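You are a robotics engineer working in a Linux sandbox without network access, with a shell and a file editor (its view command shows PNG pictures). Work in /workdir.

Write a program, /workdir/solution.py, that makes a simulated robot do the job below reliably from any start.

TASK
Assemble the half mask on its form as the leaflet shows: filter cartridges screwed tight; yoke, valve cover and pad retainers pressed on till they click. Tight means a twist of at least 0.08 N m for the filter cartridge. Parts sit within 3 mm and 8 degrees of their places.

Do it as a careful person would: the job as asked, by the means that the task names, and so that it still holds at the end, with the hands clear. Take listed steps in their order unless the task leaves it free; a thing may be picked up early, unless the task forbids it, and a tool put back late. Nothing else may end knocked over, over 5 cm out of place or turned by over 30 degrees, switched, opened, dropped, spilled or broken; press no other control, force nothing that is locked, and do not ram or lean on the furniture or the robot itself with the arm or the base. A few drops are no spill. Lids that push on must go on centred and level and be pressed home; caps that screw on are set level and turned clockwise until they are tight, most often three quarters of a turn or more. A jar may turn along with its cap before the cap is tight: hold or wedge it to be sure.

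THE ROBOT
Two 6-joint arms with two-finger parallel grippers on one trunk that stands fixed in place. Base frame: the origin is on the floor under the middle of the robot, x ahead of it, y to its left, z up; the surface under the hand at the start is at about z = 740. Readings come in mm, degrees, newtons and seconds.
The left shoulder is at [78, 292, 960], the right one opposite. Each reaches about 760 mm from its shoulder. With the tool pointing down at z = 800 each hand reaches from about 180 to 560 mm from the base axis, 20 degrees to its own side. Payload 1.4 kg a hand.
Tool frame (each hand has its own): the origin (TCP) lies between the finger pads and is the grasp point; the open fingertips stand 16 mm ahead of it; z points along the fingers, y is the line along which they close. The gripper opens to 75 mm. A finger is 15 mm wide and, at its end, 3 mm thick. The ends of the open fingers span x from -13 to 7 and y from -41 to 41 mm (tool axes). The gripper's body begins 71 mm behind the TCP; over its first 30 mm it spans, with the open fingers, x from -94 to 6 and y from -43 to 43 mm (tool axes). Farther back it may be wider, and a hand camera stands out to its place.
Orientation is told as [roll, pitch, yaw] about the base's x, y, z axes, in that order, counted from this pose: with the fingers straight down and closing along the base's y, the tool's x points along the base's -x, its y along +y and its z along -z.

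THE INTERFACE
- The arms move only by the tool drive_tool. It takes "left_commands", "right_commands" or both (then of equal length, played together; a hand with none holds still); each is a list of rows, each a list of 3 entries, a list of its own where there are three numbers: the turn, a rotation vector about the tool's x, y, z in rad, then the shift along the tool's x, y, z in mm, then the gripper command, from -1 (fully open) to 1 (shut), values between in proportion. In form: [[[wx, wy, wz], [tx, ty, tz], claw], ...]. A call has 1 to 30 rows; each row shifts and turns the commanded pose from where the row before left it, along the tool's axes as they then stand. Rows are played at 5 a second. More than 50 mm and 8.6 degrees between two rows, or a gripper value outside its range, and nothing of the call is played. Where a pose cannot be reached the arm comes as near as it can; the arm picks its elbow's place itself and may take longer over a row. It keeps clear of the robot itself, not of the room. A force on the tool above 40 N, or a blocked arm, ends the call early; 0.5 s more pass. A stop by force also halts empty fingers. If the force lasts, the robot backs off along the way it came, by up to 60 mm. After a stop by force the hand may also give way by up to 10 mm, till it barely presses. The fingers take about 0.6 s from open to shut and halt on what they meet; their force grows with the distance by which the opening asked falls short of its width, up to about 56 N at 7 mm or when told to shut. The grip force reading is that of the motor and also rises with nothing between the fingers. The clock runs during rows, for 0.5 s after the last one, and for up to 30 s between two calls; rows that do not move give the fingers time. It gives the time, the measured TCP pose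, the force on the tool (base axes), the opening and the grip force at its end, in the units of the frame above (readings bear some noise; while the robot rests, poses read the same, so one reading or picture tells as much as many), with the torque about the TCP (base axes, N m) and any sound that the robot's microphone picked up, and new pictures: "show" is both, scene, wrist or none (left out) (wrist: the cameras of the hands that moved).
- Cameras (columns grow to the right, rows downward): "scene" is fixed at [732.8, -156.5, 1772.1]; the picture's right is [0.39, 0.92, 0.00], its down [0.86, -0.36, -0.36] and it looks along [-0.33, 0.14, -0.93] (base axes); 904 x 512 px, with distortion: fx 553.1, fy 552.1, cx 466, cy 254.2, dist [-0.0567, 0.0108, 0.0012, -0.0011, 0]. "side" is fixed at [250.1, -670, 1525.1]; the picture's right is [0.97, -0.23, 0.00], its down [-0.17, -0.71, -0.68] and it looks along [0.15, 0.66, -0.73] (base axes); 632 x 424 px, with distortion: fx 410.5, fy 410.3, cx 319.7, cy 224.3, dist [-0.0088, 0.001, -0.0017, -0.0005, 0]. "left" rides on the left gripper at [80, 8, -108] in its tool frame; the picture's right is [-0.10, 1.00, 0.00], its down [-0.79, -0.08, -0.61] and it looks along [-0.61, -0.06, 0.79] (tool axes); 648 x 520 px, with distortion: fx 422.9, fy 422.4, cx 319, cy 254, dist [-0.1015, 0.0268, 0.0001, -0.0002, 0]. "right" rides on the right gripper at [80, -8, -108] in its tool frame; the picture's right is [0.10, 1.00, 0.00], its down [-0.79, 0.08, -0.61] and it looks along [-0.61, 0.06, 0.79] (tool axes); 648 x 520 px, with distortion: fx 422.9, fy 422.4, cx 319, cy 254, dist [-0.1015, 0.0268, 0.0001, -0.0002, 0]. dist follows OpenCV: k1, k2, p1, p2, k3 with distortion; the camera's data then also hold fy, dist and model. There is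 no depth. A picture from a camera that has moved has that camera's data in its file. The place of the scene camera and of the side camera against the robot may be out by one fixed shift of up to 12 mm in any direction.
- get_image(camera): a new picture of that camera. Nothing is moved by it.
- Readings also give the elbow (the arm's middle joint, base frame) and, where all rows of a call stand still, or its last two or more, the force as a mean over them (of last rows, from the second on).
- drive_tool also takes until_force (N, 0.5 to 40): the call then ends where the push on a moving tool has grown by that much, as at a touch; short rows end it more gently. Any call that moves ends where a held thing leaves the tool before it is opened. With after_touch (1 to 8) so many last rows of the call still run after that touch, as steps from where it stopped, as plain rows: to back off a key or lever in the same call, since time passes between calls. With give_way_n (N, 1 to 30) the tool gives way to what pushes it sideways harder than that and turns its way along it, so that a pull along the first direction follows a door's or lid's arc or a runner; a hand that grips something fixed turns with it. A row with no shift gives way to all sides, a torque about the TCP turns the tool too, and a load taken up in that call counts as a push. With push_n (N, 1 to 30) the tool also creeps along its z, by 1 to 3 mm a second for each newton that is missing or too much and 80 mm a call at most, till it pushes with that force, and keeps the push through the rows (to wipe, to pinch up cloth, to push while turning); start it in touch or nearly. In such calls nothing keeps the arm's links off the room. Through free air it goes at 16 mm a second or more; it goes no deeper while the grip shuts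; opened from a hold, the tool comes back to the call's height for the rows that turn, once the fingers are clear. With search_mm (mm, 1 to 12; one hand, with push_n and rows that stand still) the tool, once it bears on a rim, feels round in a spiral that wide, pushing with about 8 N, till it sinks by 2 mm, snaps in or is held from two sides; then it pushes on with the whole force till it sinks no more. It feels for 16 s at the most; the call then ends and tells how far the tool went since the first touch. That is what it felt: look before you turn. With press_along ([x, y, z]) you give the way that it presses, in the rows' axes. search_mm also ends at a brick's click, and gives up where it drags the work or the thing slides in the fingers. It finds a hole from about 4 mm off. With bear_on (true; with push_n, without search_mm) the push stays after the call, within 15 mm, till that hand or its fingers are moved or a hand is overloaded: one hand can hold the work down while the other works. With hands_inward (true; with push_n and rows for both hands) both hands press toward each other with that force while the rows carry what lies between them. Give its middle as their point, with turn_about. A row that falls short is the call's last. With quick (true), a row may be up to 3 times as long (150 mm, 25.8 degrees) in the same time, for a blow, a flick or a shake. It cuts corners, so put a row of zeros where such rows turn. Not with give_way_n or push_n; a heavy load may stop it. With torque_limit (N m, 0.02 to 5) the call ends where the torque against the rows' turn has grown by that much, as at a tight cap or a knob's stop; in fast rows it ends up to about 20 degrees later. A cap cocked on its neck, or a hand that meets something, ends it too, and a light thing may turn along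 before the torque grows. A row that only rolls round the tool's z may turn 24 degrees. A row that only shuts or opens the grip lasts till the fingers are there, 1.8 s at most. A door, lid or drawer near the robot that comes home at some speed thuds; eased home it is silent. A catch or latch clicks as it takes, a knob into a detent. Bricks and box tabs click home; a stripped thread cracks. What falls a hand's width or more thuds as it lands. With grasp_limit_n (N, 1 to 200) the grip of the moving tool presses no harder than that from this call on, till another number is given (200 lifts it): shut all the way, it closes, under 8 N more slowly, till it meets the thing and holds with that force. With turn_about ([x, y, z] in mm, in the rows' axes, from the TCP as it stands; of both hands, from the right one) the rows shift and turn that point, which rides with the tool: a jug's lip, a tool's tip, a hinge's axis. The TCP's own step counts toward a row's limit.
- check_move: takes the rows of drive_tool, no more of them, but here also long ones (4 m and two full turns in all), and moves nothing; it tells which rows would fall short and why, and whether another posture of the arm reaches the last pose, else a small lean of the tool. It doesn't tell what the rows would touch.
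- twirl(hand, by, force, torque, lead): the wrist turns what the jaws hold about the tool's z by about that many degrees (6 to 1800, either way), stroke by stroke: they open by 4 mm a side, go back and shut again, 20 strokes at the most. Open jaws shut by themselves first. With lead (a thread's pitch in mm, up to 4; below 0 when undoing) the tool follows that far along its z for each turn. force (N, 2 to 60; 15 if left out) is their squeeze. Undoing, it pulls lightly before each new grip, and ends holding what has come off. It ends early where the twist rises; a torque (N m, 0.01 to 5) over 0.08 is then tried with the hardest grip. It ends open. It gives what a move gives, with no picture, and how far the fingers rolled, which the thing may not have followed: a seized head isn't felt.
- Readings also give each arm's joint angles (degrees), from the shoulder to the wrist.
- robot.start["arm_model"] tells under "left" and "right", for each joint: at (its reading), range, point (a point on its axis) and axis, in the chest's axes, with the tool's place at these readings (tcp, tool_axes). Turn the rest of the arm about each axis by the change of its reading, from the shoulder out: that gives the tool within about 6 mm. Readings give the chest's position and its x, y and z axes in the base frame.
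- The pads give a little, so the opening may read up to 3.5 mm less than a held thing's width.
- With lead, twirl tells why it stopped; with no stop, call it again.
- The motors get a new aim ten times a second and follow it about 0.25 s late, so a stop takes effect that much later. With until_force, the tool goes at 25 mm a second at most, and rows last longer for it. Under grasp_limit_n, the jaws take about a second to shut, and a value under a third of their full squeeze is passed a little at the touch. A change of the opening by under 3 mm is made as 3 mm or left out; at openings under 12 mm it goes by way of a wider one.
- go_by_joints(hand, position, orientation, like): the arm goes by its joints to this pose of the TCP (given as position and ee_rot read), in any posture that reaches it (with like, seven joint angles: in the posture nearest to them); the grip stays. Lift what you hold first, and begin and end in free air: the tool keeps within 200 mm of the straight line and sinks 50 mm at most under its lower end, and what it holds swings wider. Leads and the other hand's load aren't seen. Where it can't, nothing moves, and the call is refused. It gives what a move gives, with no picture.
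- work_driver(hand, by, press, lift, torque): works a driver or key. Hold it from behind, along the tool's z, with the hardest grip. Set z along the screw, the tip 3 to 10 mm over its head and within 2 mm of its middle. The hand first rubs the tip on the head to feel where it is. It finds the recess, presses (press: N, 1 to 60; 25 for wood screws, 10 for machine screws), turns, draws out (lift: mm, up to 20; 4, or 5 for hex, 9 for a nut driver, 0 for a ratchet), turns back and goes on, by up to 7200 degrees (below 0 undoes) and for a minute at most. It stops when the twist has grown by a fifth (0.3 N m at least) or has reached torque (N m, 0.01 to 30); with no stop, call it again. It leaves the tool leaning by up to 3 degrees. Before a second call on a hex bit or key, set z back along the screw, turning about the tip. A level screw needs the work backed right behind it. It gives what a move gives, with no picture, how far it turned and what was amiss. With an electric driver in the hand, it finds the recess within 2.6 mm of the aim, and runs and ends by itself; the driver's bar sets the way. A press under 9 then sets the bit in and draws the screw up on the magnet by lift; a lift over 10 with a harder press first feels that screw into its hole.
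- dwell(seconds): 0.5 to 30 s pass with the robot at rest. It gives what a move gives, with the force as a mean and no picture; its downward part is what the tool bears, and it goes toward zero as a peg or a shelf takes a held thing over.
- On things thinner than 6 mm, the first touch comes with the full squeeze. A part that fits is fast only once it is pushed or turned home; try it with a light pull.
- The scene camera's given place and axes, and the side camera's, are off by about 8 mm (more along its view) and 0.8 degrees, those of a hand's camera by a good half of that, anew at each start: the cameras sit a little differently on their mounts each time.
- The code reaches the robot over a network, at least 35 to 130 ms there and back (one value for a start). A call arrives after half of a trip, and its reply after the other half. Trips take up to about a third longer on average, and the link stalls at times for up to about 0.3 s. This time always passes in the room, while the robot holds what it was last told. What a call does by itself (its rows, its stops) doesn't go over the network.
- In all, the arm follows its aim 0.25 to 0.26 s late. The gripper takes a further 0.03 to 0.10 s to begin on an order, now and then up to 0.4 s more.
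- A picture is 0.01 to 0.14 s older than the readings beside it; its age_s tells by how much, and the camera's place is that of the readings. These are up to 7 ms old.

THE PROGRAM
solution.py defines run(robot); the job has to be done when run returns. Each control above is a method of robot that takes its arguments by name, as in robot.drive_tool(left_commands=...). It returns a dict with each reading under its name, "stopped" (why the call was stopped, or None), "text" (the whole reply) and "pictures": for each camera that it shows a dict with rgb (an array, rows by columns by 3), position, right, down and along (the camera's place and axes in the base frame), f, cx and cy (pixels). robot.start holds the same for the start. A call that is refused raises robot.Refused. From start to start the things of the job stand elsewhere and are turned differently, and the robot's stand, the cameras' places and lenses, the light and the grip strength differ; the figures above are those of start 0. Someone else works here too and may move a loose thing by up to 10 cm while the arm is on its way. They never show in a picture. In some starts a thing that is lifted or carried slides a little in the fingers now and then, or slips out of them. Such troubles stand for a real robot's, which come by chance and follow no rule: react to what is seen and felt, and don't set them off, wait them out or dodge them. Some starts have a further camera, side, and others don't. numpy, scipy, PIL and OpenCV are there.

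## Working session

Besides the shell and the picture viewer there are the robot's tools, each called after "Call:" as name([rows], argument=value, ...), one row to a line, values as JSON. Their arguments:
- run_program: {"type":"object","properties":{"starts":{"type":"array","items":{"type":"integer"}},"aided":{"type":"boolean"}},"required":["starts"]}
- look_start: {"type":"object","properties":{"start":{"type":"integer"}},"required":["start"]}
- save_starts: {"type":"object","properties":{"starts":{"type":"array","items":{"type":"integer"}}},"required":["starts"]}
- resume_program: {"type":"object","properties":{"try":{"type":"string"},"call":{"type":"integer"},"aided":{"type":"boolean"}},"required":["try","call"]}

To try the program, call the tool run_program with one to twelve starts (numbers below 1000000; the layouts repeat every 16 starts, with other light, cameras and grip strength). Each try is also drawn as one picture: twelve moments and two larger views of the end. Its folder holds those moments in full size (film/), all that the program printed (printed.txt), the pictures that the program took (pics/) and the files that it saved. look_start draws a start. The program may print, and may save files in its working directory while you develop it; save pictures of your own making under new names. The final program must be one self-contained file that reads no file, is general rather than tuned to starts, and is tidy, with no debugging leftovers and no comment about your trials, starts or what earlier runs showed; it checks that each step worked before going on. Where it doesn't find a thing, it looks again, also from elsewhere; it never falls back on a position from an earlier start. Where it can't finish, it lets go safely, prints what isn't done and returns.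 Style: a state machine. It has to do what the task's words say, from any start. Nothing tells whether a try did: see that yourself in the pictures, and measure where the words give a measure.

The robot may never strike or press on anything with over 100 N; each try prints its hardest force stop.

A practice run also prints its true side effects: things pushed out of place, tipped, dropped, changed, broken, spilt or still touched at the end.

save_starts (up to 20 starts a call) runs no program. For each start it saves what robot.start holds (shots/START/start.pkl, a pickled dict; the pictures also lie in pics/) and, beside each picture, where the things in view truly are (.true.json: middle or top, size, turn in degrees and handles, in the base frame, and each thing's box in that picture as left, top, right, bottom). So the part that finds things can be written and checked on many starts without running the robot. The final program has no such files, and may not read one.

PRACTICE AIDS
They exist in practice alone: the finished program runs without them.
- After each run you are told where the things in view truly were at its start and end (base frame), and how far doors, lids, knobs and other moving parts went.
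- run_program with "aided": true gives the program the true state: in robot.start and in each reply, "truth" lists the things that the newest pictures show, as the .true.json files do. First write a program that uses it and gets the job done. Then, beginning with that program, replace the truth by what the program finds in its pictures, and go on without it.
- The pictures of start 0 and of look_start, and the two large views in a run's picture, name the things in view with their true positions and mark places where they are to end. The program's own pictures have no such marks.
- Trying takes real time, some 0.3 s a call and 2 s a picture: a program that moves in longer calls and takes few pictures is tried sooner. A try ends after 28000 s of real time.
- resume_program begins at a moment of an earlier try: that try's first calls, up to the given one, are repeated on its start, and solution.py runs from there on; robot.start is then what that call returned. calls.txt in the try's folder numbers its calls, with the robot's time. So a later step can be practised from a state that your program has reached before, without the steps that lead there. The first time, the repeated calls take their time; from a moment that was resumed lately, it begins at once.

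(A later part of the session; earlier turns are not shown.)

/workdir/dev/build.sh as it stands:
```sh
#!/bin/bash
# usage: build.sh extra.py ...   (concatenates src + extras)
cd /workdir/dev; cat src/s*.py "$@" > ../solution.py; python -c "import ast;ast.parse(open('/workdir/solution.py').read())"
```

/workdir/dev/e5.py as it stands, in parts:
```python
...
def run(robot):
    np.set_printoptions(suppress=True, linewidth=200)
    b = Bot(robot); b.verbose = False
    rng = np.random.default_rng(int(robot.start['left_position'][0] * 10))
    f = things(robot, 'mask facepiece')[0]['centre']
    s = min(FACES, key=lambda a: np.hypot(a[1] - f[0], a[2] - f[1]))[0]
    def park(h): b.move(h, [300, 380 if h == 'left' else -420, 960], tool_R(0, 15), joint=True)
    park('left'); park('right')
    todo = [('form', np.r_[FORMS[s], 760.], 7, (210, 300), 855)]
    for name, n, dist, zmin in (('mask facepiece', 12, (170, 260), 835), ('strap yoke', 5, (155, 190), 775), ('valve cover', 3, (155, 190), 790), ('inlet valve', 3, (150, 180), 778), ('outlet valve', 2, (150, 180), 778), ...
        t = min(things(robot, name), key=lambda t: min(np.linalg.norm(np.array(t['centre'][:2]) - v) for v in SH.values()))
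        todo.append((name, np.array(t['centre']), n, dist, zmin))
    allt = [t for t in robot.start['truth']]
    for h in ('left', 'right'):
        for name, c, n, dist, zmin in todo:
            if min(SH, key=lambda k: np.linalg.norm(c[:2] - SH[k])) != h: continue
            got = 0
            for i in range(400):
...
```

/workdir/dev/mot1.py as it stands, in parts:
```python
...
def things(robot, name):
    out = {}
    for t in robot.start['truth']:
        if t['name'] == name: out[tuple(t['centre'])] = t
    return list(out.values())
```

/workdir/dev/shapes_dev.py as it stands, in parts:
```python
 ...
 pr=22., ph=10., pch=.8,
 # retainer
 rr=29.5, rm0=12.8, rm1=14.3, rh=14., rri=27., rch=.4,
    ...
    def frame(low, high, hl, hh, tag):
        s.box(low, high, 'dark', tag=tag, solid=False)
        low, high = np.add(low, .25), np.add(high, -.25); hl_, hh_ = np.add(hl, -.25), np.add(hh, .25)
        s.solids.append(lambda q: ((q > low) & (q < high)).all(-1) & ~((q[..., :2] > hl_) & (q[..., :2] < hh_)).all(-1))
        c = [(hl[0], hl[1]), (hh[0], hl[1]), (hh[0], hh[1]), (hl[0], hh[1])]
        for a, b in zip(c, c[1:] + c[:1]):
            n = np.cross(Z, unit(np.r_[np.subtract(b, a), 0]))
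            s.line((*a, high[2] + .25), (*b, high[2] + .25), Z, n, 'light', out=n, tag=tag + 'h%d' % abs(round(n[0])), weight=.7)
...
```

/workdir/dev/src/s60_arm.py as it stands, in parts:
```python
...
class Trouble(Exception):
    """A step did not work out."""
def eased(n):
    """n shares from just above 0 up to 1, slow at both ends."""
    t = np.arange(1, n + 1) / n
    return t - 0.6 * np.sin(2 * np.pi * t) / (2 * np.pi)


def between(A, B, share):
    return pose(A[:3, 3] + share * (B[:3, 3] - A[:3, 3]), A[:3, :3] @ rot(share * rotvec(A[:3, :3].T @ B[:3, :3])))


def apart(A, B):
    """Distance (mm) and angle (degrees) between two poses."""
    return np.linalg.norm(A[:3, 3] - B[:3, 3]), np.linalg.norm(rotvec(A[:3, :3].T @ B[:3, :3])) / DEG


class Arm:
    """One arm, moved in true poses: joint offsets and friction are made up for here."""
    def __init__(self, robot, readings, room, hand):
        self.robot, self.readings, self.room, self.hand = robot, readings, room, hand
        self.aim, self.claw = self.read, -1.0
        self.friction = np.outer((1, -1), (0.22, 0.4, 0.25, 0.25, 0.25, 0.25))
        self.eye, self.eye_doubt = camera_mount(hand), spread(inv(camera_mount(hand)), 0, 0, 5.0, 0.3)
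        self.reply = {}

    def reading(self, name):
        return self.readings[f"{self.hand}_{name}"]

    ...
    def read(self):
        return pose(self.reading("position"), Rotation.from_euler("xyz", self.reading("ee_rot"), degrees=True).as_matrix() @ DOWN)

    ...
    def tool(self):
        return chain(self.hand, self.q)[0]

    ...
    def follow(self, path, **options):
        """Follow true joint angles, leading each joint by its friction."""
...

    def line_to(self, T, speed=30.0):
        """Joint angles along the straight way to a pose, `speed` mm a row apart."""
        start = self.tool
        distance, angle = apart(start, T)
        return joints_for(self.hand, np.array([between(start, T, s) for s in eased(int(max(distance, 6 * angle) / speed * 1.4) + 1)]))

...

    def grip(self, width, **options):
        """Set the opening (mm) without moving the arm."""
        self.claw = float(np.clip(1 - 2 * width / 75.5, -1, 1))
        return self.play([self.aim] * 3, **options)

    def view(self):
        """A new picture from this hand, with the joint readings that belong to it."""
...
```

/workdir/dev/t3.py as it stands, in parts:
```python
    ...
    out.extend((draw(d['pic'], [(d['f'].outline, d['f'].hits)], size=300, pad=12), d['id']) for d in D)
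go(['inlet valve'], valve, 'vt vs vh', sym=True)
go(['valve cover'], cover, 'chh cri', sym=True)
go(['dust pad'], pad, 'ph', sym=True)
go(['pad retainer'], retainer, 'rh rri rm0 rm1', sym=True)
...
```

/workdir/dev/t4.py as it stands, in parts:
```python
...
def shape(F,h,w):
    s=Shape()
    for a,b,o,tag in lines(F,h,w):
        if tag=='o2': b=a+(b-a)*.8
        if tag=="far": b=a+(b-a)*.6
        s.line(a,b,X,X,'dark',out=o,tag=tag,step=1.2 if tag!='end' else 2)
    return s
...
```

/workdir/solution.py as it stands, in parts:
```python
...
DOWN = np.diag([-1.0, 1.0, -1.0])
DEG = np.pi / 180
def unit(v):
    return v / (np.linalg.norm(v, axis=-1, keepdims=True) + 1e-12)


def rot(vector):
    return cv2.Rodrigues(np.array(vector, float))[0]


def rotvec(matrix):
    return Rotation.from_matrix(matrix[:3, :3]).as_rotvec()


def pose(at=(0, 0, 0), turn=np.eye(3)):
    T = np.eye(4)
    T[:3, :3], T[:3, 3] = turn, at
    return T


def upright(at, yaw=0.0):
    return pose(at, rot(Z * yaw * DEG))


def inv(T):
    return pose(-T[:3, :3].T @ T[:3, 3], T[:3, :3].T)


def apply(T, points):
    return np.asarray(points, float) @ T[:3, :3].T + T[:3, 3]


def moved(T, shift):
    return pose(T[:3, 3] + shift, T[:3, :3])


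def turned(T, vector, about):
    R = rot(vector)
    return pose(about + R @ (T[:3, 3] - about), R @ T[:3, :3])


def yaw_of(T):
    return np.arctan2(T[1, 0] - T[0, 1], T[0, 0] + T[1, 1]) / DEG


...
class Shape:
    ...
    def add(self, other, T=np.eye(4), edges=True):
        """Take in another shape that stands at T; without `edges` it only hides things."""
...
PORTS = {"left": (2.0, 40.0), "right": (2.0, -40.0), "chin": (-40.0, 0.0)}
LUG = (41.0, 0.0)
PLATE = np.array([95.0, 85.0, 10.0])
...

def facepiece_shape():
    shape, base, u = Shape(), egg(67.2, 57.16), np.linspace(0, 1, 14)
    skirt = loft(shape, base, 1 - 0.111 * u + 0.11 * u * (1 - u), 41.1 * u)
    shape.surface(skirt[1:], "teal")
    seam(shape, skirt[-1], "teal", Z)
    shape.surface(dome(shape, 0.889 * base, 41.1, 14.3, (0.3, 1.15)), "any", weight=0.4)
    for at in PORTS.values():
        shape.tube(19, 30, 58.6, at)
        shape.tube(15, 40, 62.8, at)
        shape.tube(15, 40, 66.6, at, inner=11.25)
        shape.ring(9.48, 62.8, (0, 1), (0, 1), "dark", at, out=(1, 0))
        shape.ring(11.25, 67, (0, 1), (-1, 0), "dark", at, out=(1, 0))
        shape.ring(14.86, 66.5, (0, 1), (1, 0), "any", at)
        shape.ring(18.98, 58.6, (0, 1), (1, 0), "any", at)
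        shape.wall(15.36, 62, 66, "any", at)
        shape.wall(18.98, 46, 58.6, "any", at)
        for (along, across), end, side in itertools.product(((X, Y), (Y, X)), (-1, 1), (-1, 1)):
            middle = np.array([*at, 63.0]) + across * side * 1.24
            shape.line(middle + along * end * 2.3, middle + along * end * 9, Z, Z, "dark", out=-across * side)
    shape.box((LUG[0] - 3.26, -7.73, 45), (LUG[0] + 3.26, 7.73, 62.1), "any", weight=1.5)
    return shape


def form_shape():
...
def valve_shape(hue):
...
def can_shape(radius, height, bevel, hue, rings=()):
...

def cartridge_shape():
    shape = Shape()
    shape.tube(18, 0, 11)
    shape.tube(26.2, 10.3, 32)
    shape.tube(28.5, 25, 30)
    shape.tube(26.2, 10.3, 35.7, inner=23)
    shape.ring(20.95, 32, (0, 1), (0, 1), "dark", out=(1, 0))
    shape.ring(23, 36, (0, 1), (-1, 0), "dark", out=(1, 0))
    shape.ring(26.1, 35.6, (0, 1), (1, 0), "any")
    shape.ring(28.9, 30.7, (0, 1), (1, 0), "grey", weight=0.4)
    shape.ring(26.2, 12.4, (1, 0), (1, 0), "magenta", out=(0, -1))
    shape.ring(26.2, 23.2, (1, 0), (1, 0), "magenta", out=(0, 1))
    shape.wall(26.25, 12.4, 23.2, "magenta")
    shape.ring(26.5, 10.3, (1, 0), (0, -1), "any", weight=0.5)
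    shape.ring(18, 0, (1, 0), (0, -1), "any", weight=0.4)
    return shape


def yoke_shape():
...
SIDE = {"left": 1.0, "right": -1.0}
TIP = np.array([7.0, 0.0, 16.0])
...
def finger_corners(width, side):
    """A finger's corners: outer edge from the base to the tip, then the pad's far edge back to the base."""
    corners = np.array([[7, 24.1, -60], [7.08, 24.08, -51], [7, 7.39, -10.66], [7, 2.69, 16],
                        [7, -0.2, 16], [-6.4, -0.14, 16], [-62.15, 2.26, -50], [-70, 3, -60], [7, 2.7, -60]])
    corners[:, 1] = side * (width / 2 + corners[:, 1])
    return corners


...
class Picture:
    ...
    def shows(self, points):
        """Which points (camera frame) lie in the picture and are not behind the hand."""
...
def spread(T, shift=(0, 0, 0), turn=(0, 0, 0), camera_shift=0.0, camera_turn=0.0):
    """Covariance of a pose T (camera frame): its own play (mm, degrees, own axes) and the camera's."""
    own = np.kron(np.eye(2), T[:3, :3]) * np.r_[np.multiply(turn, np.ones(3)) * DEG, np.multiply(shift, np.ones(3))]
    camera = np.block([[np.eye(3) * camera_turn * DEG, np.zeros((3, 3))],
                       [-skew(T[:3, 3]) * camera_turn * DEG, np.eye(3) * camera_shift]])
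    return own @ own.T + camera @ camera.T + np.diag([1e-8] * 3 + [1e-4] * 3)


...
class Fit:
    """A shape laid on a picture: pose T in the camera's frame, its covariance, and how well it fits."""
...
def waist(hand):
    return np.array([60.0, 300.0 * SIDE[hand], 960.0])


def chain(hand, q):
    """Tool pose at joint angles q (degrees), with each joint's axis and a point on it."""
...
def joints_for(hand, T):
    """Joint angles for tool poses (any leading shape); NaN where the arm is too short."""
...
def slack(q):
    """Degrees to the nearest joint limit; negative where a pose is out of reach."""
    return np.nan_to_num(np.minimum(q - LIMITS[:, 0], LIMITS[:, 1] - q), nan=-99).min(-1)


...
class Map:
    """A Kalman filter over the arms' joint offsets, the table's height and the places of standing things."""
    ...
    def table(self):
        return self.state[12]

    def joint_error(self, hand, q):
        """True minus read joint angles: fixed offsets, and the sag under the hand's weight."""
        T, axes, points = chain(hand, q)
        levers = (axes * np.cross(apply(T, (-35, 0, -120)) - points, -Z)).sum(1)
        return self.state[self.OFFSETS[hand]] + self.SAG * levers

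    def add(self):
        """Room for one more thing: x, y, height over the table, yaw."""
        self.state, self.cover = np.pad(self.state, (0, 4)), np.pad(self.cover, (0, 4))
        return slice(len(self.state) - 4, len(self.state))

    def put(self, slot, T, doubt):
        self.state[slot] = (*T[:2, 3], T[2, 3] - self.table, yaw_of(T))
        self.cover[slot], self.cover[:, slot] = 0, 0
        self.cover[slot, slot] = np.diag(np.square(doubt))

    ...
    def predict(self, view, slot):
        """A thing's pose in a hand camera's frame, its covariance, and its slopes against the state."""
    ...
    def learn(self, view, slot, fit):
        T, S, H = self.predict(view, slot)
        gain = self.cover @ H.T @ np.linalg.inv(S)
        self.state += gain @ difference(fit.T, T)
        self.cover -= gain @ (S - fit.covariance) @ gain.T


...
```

```bash
cd /workdir/dev; cat > src/s55_things.py <<'EOF'


# ---------------------------------------------------------------- things, grips and obstacles

def raised(T, height):
    return moved(T, Z * height)


def leaning(azimuth, tilt):
    """Tool axes that point `tilt` degrees off the vertical toward `azimuth` and close level."""
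    return rot(Z * azimuth * DEG) @ rot(-Y * tilt * DEG) @ DOWN


class Kind:
    """A sort of part. `holds` are (x, y, width, azimuths, cost); the fingertips go `level` mm over its foot."""

    TILTS = np.arange(-25, 59, 3.0)
    AROUND = np.arange(-180, 180, 7.5)

    def __init__(self, name, shape, radius, height, width=0.0, level=0.0, squeeze=20.0, period=0.0, holds=None, lumps=None):
        self.name, self.shape, self.radius, self.height = name, shape, radius, height
        self.level, self.squeeze, self.period = level, squeeze, period
        self.lumps = np.array(lumps or [(0, 0, 0, 0, radius, height)], float)
        self.grips, self.tilts, self.widths, self.costs = map(np.array, zip(*[
            (self.grip(x, y, azimuth, tilt), tilt, span, cost(azimuth))
            for x, y, span, azimuths, cost in holds or [(0, 0, width, self.AROUND, lambda azimuth: 0)]
            for azimuth in azimuths for tilt in self.TILTS]))

    def grip(self, x, y, azimuth, tilt):
        """The tool's pose in the part's frame, with the fingers' lowest corner just short of (x, y)."""
        R = leaning(azimuth, tilt)
        corner = TIP if tilt >= 0 else TIP - 13.4 * X
        short = np.clip((45 - tilt) / 10, 0, 5) if tilt >= 0 else -4.0
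        return pose((x, y, self.level) - R @ corner - short * rot(Z * azimuth * DEG)[:, 0], R)


def port_hold(x, y):
    """Fingers on a port bear the facepiece best where they close along the line to its middle."""
    return x, y, 30.7, Kind.AROUND, lambda azimuth: 10 * abs(np.cos(np.arctan2(y, x) - azimuth * DEG)) ** 2


FORM = Kind("form", form_shape(), 128, 46, period=360, lumps=[(0, 0, *PLATE[:2], 0, 10), (-8, 0, 0, 0, 54, 46), (20, 0, 0, 0, 42, 46)])
FACEPIECE = Kind("facepiece", facepiece_shape(), 67, 67, level=60.3, squeeze=45, period=360,
                 holds=[port_hold(*at) for at in PORTS.values()],
                 lumps=[(-8, 0, 0, 0, 60, 42), (20, 0, 0, 0, 47, 42), (-8, 0, 0, 0, 50, 56), (18, 0, 0, 0, 40, 56), (*LUG, 3.3, 7.7, 0, 62)]
                 + [(*at, 0, 0, radius, top) for at in PORTS.values() for radius, top in ((19, 58.6), (15.4, 67))])
YOKE = Kind("yoke", yoke_shape(), 47, 12, level=3.5, squeeze=35, period=180, lumps=[(0, 0, 46, 10, 0, 12)],
            holds=[(x * end, 0, width, (90 + 90 * end,), lambda azimuth, cost=cost: cost)
                   for end in (-1, 1) for x, width, cost in ((0, 14.7, 0), (24, 11.5, 4), (41, 19.8, 9))])
OUTLET = Kind("outlet valve", valve_shape("orange"), 10.5, 16, width=9, level=6, squeeze=20)
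INLET = Kind("inlet valve", valve_shape("yellow"), 10.5, 16, width=9, level=6, squeeze=20)
COVER = Kind("valve cover", can_shape(19, 24.9, 0.3, "dark", (15.3,)), 19, 25, width=38, level=11, squeeze=25)
CARTRIDGE = Kind("cartridge", cartridge_shape(), 29, 36, width=57.5, level=20, squeeze=25)
PAD = Kind("dust pad", can_shape(22, 9.8, 0.4, "grey"), 22, 10, width=44, level=4.5, squeeze=10)
RETAINER = Kind("retainer", can_shape(29.5, 13.4, 0.2, "blue", (26.25, 13.7, 12.0)), 29.5, 13.5, width=59, level=4, squeeze=20)


class Thing:
    """One part: where it stands, and whether it is loose, held or mounted."""

    def __init__(self, kind, room, T, doubt):
        self.kind, self.room, self.slot = kind, room, room.add()
        self.stands(T, doubt)

    def stands(self, T, doubt, lift=0.3, state="loose"):
        self.state = state
        self.room.put(self.slot, T if self.kind.period else pose(T[:3, 3]), (doubt, doubt, lift, 0.6 * doubt * bool(self.kind.period)))

    @property
    def place(self):
        return self.room.place(self.slot)

    def lumps(self):
        """Rounded boxes that stand for this thing: x, y, yaw, half length, half width, radius, top."""
        T, lumps = self.place, self.kind.lumps
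        middles = apply(T, np.c_[lumps[:, :2], lumps[:, 5]])
        return np.c_[middles[:, :2], np.full(len(lumps), yaw_of(T)), lumps[:, 2:5], middles[:, 2]]


def hand_points(hand, width):
    """Spheres (x, y, z, radius) on the hand's outside, in the tool frame."""
    points = []
    for side in (-1, 1):
        c = finger_corners(width, side)
        for a, b, n in ((4, 8, 6), (3, 2, 4), (2, 1, 4), (4, 5, 3), (5, 6, 8)):
            points += [(*p, 0) for p in np.linspace(c[a], c[b], n)]
        points += [(x, side * y, z, 3) for x in (4, -44, -91) for y, z in ((max(width / 2 + 22, 40), -65), (45, -98))]
    points += [(x, y, -68, 3) for x in (4, -91) for y in (-20, 0, 20)]
    points += [(-44, 0, z, 38) for z in (-125, -166, -205)]
    points += [(x, 8 * SIDE[hand], -112, radius) for x, radius in ((20, 8), (40, 8), (60, 8), (83, 17))]
    return np.array(points, float)


def clearances(points, lumps):
    """Distance from spheres (any leading shape, by 4) to the nearest of the lumps."""
    x, y, yaw, length, breadth, radius, top = lumps.T.astype(np.float32)
    points = points.astype(np.float32)
    dx, dy, cos, sin = points[..., :1] - x, points[..., 1:2] - y, np.cos(yaw * DEG), np.sin(yaw * DEG)
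    aside = np.hypot(np.maximum(np.abs(dx * cos + dy * sin) - length, 0), np.maximum(np.abs(dy * cos - dx * sin) - breadth, 0)) - radius
    above = points[..., 2:3] - top
    distance = np.where((aside > 0) & (above > 0), np.hypot(aside, above), np.maximum(aside, above))
    return distance.min(-1) - points[..., 3]


def carried(poses, points):
    """Spheres given in the tool frame, at each of the tool's poses."""
    centres = points[:, :3] @ np.swapaxes(poses[..., :3, :3], -1, -2) + poses[..., None, :3, 3]
    return np.concatenate([centres, np.broadcast_to(points[:, 3:], centres.shape[:-1] + (1,))], -1)
EOF
cat > src/s70_bench.py <<'EOF'


# ---------------------------------------------------------------- looking, reaching and carrying

class Bench:
    """The two arms at the table, with everything that is known to stand on it."""

    STAND = (0, 0, 0, 168, 435, 0, 858)
    CRUISE = 82.0

    def __init__(self, robot):
        self.robot, self.room = robot, Map()
        readings = dict(robot.start)
        self.arms = {hand: Arm(robot, readings, self.room, hand) for hand in SIDE}
        self.things, self.clutter = [], [self.STAND]

    # ---- free space

    def lumps(self, without=()):
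        return np.vstack([self.clutter] + [t.lumps() for t in self.things if t.state != "held" and t not in without])

    def room_for(self, arm, poses, width, without=(), load=None):
        """Clearance (mm) of the hand, and of what it holds, at each pose. The fingertips may come down to the table."""
        points = hand_points(arm.hand, width)
        spheres = carried(poses, points if load is None else np.vstack([points, load]))
        lumps = self.lumps(without)
        middle, size = poses[:, :2, 3].mean(0), np.ptp(poses[:, :2, 3], axis=0).max() + 260
        lumps = lumps[np.hypot(*(lumps[:, :2] - middle).T) < size + np.hypot(*lumps[:, 3:5].T) + lumps[:, 5]]
        gaps = np.concatenate([clearances(part, lumps).min(-1) for part in np.array_split(spheres, len(poses) // 150 + 1)])
        upper = points[:, 2] < -30
        return np.minimum(gaps, (spheres[:, :len(points)][:, upper, 2] - points[upper, 3]).min(-1) - self.room.table)

    def comfort(self, arm, poses, width, without=(), rise=30.0):
        """How well an arm takes each pose and comes down to it; below zero where it cannot."""
        offsets = self.room.state[Map.OFFSETS[arm.hand]]
        above = poses.copy()
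        above[:, 2, 3] += rise
        q = joints_for(arm.hand, poses)
        free = np.minimum(slack(q - offsets), slack(joints_for(arm.hand, above) - offsets) + 1.5) - 2
        score, fit = np.full(len(poses), -99.0), free > 0
        if fit.any():
            gap = np.minimum(self.room_for(arm, poses[fit], width, without), self.room_for(arm, above[fit], width, without)) - 3
            least = np.minimum(free[fit], gap * 1.5)
            score[fit] = np.where(least > 0, 1 + 14 * np.tanh(least / 14) + 4 * np.exp(-(q[fit, 5] / 60) ** 2), -99)
        return score

    def travel(self, arm, T, without=(), speed=40.0):
        """Go to a pose by rising, swinging over at a safe height and coming down."""
        start, load = arm.tool, arm.load_points()
        points = np.vstack([hand_points(arm.hand, arm.width), load])
        offsets = self.room.state[Map.OFFSETS[arm.hand]]

        def via(end, height, inward):
            spheres = carried(end, points)
            lift = max(0.0, self.room.table + height - (spheres[:, 2] - spheres[:, 3]).min())
            out = unit((end[:3, 3] - waist(arm.hand)) * (1, 1, 0))
            options = [turned(moved(end, Z * lift - out * inward * k), np.cross(out, Z) * lean * DEG, end[:3, 3] + Z * lift)
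                       for k, lean in ((1, 0), (1, 15), (1, 30)) ] + [moved(end, Z * lift - out * d) for d in (15, 30, 60, 100)]
            return next((V for V in options if slack(joints_for(arm.hand, V) - offsets) > 0.5), None)

        best = (-1e9, None)
        for height, inward in itertools.product((self.CRUISE, 125, 160, 200), (0, -40, 50)):
            first, last = via(start, height, inward), via(T, height, inward)
            if first is None or last is None:
                continue
            qa, qb = joints_for(arm.hand, first), joints_for(arm.hand, last)
            swing_over = qa + (qb - qa) * eased(int(max(apart(first, last)[0], 5 * np.abs(qb - qa).max()) / speed * 1.3) + 1)[:, None]
            legs = [arm.line(start, first, 25), swing_over, arm.line(last, T, 25)]
            path = np.vstack(legs)
            if np.isnan(path).any() or slack(path - offsets).min() < min(0, slack(arm.q - offsets)):
                continue
            poses = np.array([chain(arm.hand, q)[0] for q in path])
            gaps = self.room_for(arm, poses, arm.width, without, load)
            ends = self.room_for(arm, np.array([start, T]), arm.width, without, load)
            wanted = np.minimum(22, np.minimum(*[gap - 2 + 0.15 * np.linalg.norm(poses[:, :3, 3] - end[:3, 3], axis=1)
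                                                 for gap, end in zip(ends, (start, T))]))
            over = carried(poses[len(legs[0]):][:len(swing_over)], points)
            margin = min((gaps - wanted).min(), (over[..., 2] - over[..., 3]).min() - self.room.table - self.CRUISE + 10)
            best = max(best, (margin, path), key=lambda option: option[0])
            if margin >= 0:
                break
        if best[0] < -8:
            raise Trouble("no free way there")
        stop = arm.follow(best[1])
        if stop:
            raise Trouble(f"the arm was stopped: {stop}")

    def park(self, arm):
        T = pose((290, 400 * SIDE[arm.hand], 960), leaning(20 * SIDE[arm.hand], 20))
        if apart(arm.tool, T)[0] > 25:
            self.travel(arm, T)

    def use(self, hand):
        """The arm of that hand, with the other one out of its way."""
        self.park(next(arm for arm in self.arms.values() if arm.hand != hand))
        return self.arms[hand]

    # ---- sight

    def hiders(self, view, arm, thing, T):
        """Other things that may stand between the camera and a thing at T (camera frame)."""
        back = inv(arm.seen_tool() @ view.tool)
        others = [(t.kind, back @ t.place) for t in self.things if t is not thing and t.state != "held"]
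        if arm.load and arm.load is not thing:
            others.append((arm.load.kind, inv(view.tool) @ arm.in_hand))

        def in_the_way(kind, place):
            (a, ra), (b, rb) = [(apply(P, Z * k.height / 2), np.hypot(k.radius, k.height / 2)) for k, P in ((kind, place), (thing.kind, T))]
            da, db = np.linalg.norm(a), np.linalg.norm(b)
            return da - ra < db + rb and np.arccos(np.clip(a @ b / da / db, -1, 1)) < ra / da + rb / db

        return [(kind.shape, place) for kind, place in others if in_the_way(kind, place)]

    def see(self, arm, view, thing, least=0.6):
        """Fit a standing thing in a hand's picture. A good fit corrects the map and the arm's drift."""
        T, S, _ = self.room.predict(view, thing.slot)
        reach = int(min(70, 3 * np.sqrt(S[3, 3] + S[4, 4]) * view.focal[0] / max(T[2, 3], 60)))
        fit = Fit(view, thing.kind.shape, T, S, search=max(reach, 6), hiders=self.hiders(view, arm, thing, T))
        if fit.score < least or fit.count < 20 or fit.surprise > 6:
            return None
        self.room.learn(view, thing.slot, fit)
        arm.drift = thing.place @ inv(fit.T) @ inv(chain(arm.hand, view.q + self.room.joint_error(arm.hand, view.q))[0] @ view.tool)
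        return fit

    def see_load(self, arm, view, shift=1.0, turn=1.5):
        """Fit the held thing, which tells how it lies in the hand."""
        T, kind = inv(view.tool) @ arm.in_hand, arm.load.kind
        for loosen in (1, 3):
            S = spread(T, shift * loosen, np.multiply((1, 1, bool(kind.period)), turn * loosen))
            fit = Fit(view, kind.shape, T, S, search=int(8 * shift * loosen), hiders=self.hiders(view, arm, arm.load, T))
            if fit.score > 0.55 and fit.count >= 15:
                arm.in_hand = view.tool @ fit.T
                return fit
        return None

    # ---- taking up

    def opening(self, width):
        return min(75.0, width + 23)

    def takes(self, arm, kind, place, without):
        """The comfort of each of a kind's grips with the part at `place`."""
        score = np.zeros(len(kind.grips))
        for width in np.unique(kind.widths):
            some = kind.widths == width
            score[some] = self.comfort(arm, place @ kind.grips[some], self.opening(width), without)
        return score

    def pick(self, arm, thing, index):
        kind, grip, width = thing.kind, thing.kind.grips[index], thing.kind.widths[index]
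        arm.grip(self.opening(width), grasp_limit_n=kind.squeeze)
        over = kind.height - kind.level
        for rise in (over + 60, over + 40, over + 25):
            if slack(joints_for(arm.hand, raised(thing.place @ grip, rise)) - self.room.state[Map.OFFSETS[arm.hand]]) > 1:
                break
        self.travel(arm, raised(thing.place @ grip, rise))
        for height in (over + 9, 0):
            if not self.see(arm, arm.view(), thing):
                raise Trouble(f"the {kind.name} is not where it was")
            arm.settle(raised(thing.place @ grip, height + 1), within=1.5)
        for _ in range(3):
            if not self.see(arm, arm.view(), thing) or apart(arm.seen_tool(), thing.place @ grip)[0] < 1.2:
                break
            arm.settle(thing.place @ grip, within=0.8)
        arm.in_hand = inv(arm.seen_tool()) @ thing.place
        arm.grip(0, grasp_limit_n=kind.squeeze)
        arm.in_hand[1, 3] = inv(grip)[1, 3]
        arm.load, thing.state = thing, "held"
        arm.move(raised(arm.seen_tool(), 25), speed=8)
        return self.see_load(arm, arm.view())
EOF
python - <<'EOF'
s=open('/workdir/dev/src/s60_arm.py').read()
s=s.replace('''        self.reply = {}

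''','''        self.reply, self.drift = {}, np.eye(4)
        self.load, self.in_hand = None, np.eye(4)

''')
a=s.index('    def line_to(self'); b=s.index('    def grip(self')
s=s[:a]+'''    def seen_tool(self):
        """The tool's pose as corrected by the latest picture."""
        return self.drift @ self.tool

    def load_points(self):
        """Spheres round the held thing, in the tool frame."""
        if not self.load:
            return np.zeros((0, 4))
        x, y, length, breadth, radius, _ = self.load.kind.lumps[0]
        ring = [(x + (length + radius) * np.cos(a), y + (breadth + radius) * np.sin(a), 0) for a in np.arange(12) * np.pi / 6]
        return np.c_[apply(self.in_hand, ring), np.zeros(12)]

    def line(self, start, end, speed):
        """Joint angles along the straight way between two poses, about `speed` mm a row apart."""
        distance, angle = apart(start, end)
        return joints_for(self.hand, np.array([between(start, end, s) for s in eased(int(max(distance, 6 * angle) / speed * 1.3) + 1)]))

    def move(self, T, speed=15.0, **options):
        path = self.line(self.tool, inv(self.drift) @ T, speed)
        if np.isnan(path).any():
            raise Trouble("a pose is out of reach")
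        return self.follow(path, **options)

    def settle(self, T, within=0.6, tries=4):
        for _ in range(tries):
            self.move(T)
            if max(apart(self.seen_tool(), T)) < within:
                break

'''+s[b:]
open('/workdir/dev/src/s60_arm.py','w').write(s)
EOF
cat > dbg.py <<'EOF'


# ---- debugging hooks (development only)
import pickle, time
np.set_printoptions(suppress=True, precision=2, linewidth=200)
DBG = dict(n=0, view=None, im=None, log=open('log.txt', 'w'), t0=time.time(), keep=True)
def log(*a):
    print(*a, file=DBG['log']); DBG['log'].flush()
def _flush():
    if DBG['im'] is not None: cv2.imwrite('v%03d.jpg' % (DBG['n'] - 1), DBG['im'][::-1, ::-1, ::-1], [1, 88])
_view = Arm.view
def view_(self):
    raw = {}
    get = self.robot.get_image
    class R:
        def get_image(s, **k):
            raw.update(get(**k)); return raw
    robot, self.robot = self.robot, R()
    try: v = _view(self)
    finally: self.robot = robot
    DBG['truth'] = raw.get('truth')
    v.n = DBG['n']; DBG['n'] += 1; DBG['view'] = v
    DBG['im'] = cv2.resize((255 * (v.rgb / 255).clip(0, 1) ** .7).astype(np.uint8), None, fx=2, fy=2, interpolation=cv2.INTER_CUBIC); _flush()
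    if DBG['keep']: pickle.dump(dict(data=raw['pictures'][self.hand], eye=self.eye, width=self.width, hand=self.hand, truth=raw.get('truth'), in_hand=self.in_hand, load=self.load and self.load.kind.name, tool=self.seen_tool()), open('v%03d.pkl' % v.n, 'wb'))
    return v
Arm.view = view_
_fit = Fit.__init__
def fit_(self, picture, shape, *a, **k):
    _fit(self, picture, shape, *a, **k)
    if picture is DBG['view'] and self.count:
        for q, h in zip(self.outline.pixels, self.hits):
            cv2.circle(DBG['im'], tuple(np.rint((q * 2 + .5) * 4).astype(int)), 4, (0, 255, 0) if h > .5 else (255, 0, 0), -1, cv2.LINE_AA, 2)
        _flush()
    DBG['fit'] = self
Fit.__init__ = fit_
def fs(): f = DBG['fit']; return 'score %.2f n %d surprise %.1f sd %s' % (f.score, f.count, getattr(f, 'surprise', 0), np.sqrt(np.diag(f.covariance))[3:])
_see = Bench.see
def see_(self, arm, view, thing, *a, **k):
    r = _see(self, arm, view, thing, *a, **k)
    log('  v%03d see' % view.n, thing.kind.name, 'OK' if r else 'FAIL', fs(), 'at', thing.place[:3, 3], '%.1f' % yaw_of(thing.place), 'drift', arm.seen_tool()[:3, 3] - arm.tool[:3, 3]); return r
Bench.see = see_
_sl = Bench.see_load
def sl_(self, arm, view, *a, **k):
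    old = arm.in_hand.copy(); r = _sl(self, arm, view, *a, **k)
    log('  v%03d load' % view.n, arm.load.kind.name, 'OK' if r else 'FAIL', fs(), 'moved', arm.in_hand[:3, 3] - old[:3, 3], rotvec(arm.in_hand @ inv(old)) / DEG, 'w %.1f' % arm.width); return r
Bench.see_load = sl_
_call = Arm.call
def call_(self, control, **a):
    r = _call(self, control, **a); DBG['calls'] = DBG.get('calls', 0) + 1
    extra = {k: v for k, v in r.items() if k not in ('pictures', 'text', 'truth', 't', 'stopped') and not k.startswith(('left_', 'right_', 'chest', 'left joints', 'right joints'))}
    if extra: log('  t=%.0f reply' % r['t'], extra)
    return r
Arm.call = call_
def truth(name, near=None):
    T = [t for t in DBG.get('truth') or [] if name in t['name']]
    if near is not None: T = sorted(T, key=lambda t: np.linalg.norm(np.array(t['centre'][:2]) - near[:2]))[:1]
    return [(t['centre'], t['yaw'], t['tilt'], t['foot_top_z']) for t in T]
EOF
cat > x0.py <<'EOF'

FORMS = {0:(554,-22),1:(532,-112),2:(546,-124),3:(550,-127),4:(535,-17),5:(554,180),6:(554,-118),7:(549,-170),8:(539,1),9:(533,-123),10:(562,-86),11:(579,-159),12:(529,-10),13:(559,-76),14:(554,80),15:(552,-23)}
FACES = [(0, 589, 153), (1, 506, 289), (2, 633, 300), (3, 572, 56), (4, 514, 200), (5, 326, 177), (6, 584, 98), (7, 614, 17), (8, 717, 336), (9, 576, 127), (10, 548, 155), (11, 697, 179), (12, 552, 253), (13, 603, 138), (14, 381, 169), (15, 318, -46)]
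NAMES = {'mask facepiece': FACEPIECE, 'strap yoke': YOKE, 'outlet valve': OUTLET, 'inlet valve': INLET, 'valve cover': COVER, 'filter cartridge': CARTRIDGE, 'dust pad': PAD, 'pad retainer': RETAINER}
def aided_bench(robot, cls=None):
    b = (cls or Bench)(robot)
    for t in robot.start['truth']:
        if t['name'] not in NAMES: continue
        k = NAMES[t['name']]
        if any(np.linalg.norm(o.place[:2, 3] - t['centre'][:2]) < 3 for o in b.things): continue
        b.things.append(Thing(k, b.room, upright((*t['centre'][:2], 740), t['yaw'] + 90 * (k is FACEPIECE)), 6))
    f = [t for t in b.things if t.kind is FACEPIECE][0].place
    s = min(FACES, key=lambda a: np.hypot(a[1] - f[0, 3], a[2] - f[1, 3]))[0]
    b.things.append(Thing(FORM, b.room, upright((*FORMS[s], 740)), 15))
    b.clutter += [(700 + 12 * i + 100, 30, 0, 100, 400, 0, 740 + 21.6 * (i + 1)) for i in range(12)]
    return b
def of(b, kind): return [t for t in b.things if t.kind is kind]
def survey(b):
    form = of(b, FORM)[0]
    for h in ('right', 'left'):
        a = b.use(h); c = form.place[:3, 3]; out = unit((c - waist(h)) * (1, 1, 0)); az = np.arctan2(out[1], out[0]) / DEG
        for daz, tilt, back, z in ((0, 10, 110, 130), (-30, 0, 150, 150), (30, 20, 120, 115)):
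            R = leaning(az + daz, tilt); T = pose(c - rot(Z * daz * DEG) @ out * back + Z * z, R)
            if slack(joints_for(h, T)) < 3: continue
            b.travel(a, T); v = a.view()
            for t in sorted(b.things, key=lambda t: -t.kind.radius):
                if v.shows(apply(inv(v.pose), t.place[:3, 3])[None])[0]: b.see(a, v, t)
        log(h, 'eye', a.eye[:3, 3], 'offsets', b.room.state[:13], np.sqrt(np.diag(b.room.cover))[:13])
EOF
cat > x1.py <<'EOF'
def run(robot):
    b = aided_bench(robot); survey(b)
    face, form = of(b, FACEPIECE)[0], of(b, FORM)[0]
    goal = raised(form.place, 10)
    best = max(((np.minimum(b.takes(a, FACEPIECE, face.place, [face]), b.takes(a, FACEPIECE, goal, [face, form])) - FACEPIECE.costs - .1*np.abs(FACEPIECE.tilts), a) for a in b.arms.values()), key=lambda s: s[0].max())
    i = best[0].argmax(); a = b.use(best[1].hand); log('grip', a.hand, best[0].max(), FACEPIECE.tilts[i], FACEPIECE.costs[i], FACEPIECE.grips[i][:3,3])
    b.pick(a, face, i); log(truth('face'))
    def at(h): return raised(form.place, 10 + h) @ inv(a.in_hand)
    b.travel(a, at(60))
    for h in (42, 38, 20, 8, 3, 0, -3, -6):
        v = a.view(); b.see(a, v, form); b.see_load(a, v)
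        E = inv(form.place) @ a.seen_tool() @ a.in_hand
        log('rel', E[:3,3], rotvec(E)/DEG, truth('face'), a.reading('force'))
        a.move(at(h), speed=6)
    a.grip(48); a.load=None; face.stands(raised(form.place,10), 2, 2, 'mounted')
    a.move(raised(a.seen_tool(), 30)); v = a.view(); b.see(a, v, form); b.see(a, v, face); log(truth('face'), form.place[:3,3], yaw_of(form.place))
EOF
./build.sh dbg.py x0.py x1.py; cd ..; python - <<'EOF'
import time; t=time.time()
import os; os.chdir('/workdir/tmp'); exec(open('/workdir/solution.py').read()); print(time.time()-t)
EOF
```

```text
1.497973918914795
```

Call:
run_program(starts=[0], aided=true)

```text
start 0: the program ran to its end; ended at 67 s after 46 calls; force stops 0; side effects: none; picture: runs/011_start0/film.png
truly, at the start (base frame, mm): mask facepiece middle [589.0, 153.0, 773.0], turned -89.0 degrees; inlet valve middle [447.0, 154.0, 748.0], turned 134.0 degrees; inlet valve middle [475.0, 327.0, 748.0], turned -105.0 degrees; outlet valve middle [601.0, 334.0, 748.0], turned -16.0 degrees; dust pad middle [479.0, -238.0, 745.0], turned -161.0 degrees; dust pad middle [655.0, -242.0, 745.0], turned -25.0 degrees; valve cover middle [478.0, 404.0, 752.0], turned -105.0 degrees; strap yoke middle [436.0, 254.0, 746.0], turned 157.0 degrees; filter cartridge middle [302.0, 35.0, 758.0], turned 129.0 degrees; pad retainer middle [370.0, -371.0, 747.0], turned -13.0 degrees; filter cartridge middle [318.0, -79.0, 758.0], turned 15.0 degrees; pad retainer middle [554.0, -184.0, 747.0], turned 179.0 degrees
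truly, at the end (base frame, mm): mask facepiece middle [554.0, -20.0, 783.0], turned -90.0 degrees; inlet valve middle [447.0, 154.0, 748.0], turned 134.0 degrees; inlet valve middle [475.0, 327.0, 748.0], turned -105.0 degrees; outlet valve middle [601.0, 334.0, 748.0], turned -16.0 degrees; dust pad middle [479.0, -238.0, 745.0], turned -161.0 degrees; dust pad middle [655.0, -242.0, 745.0], turned -25.0 degrees; valve cover middle [478.0, 404.0, 752.0], turned -105.0 degrees; strap yoke middle [436.0, 254.0, 746.0], turned 157.0 degrees; filter cartridge middle [302.0, 35.0, 758.0], turned 129.0 degrees; pad retainer middle [370.0, -371.0, 747.0], turned -13.0 degrees; filter cartridge middle [318.0, -79.0, 758.0], turned 15.0 degrees; pad retainer middle [554.0, -184.0, 747.0], turned 179.0 degrees; leaflet middle [795.0, 97.0, 873.0], turned -88.0 degrees; yellow wedge middle [493.0, -609.0, 753.0], turned 180.0 degrees; red wedge middle [590.0, -609.0, 753.0], turned 0.0 degrees; red wedge middle [475.0, -722.0, 753.0], turned -3.0 degrees
```

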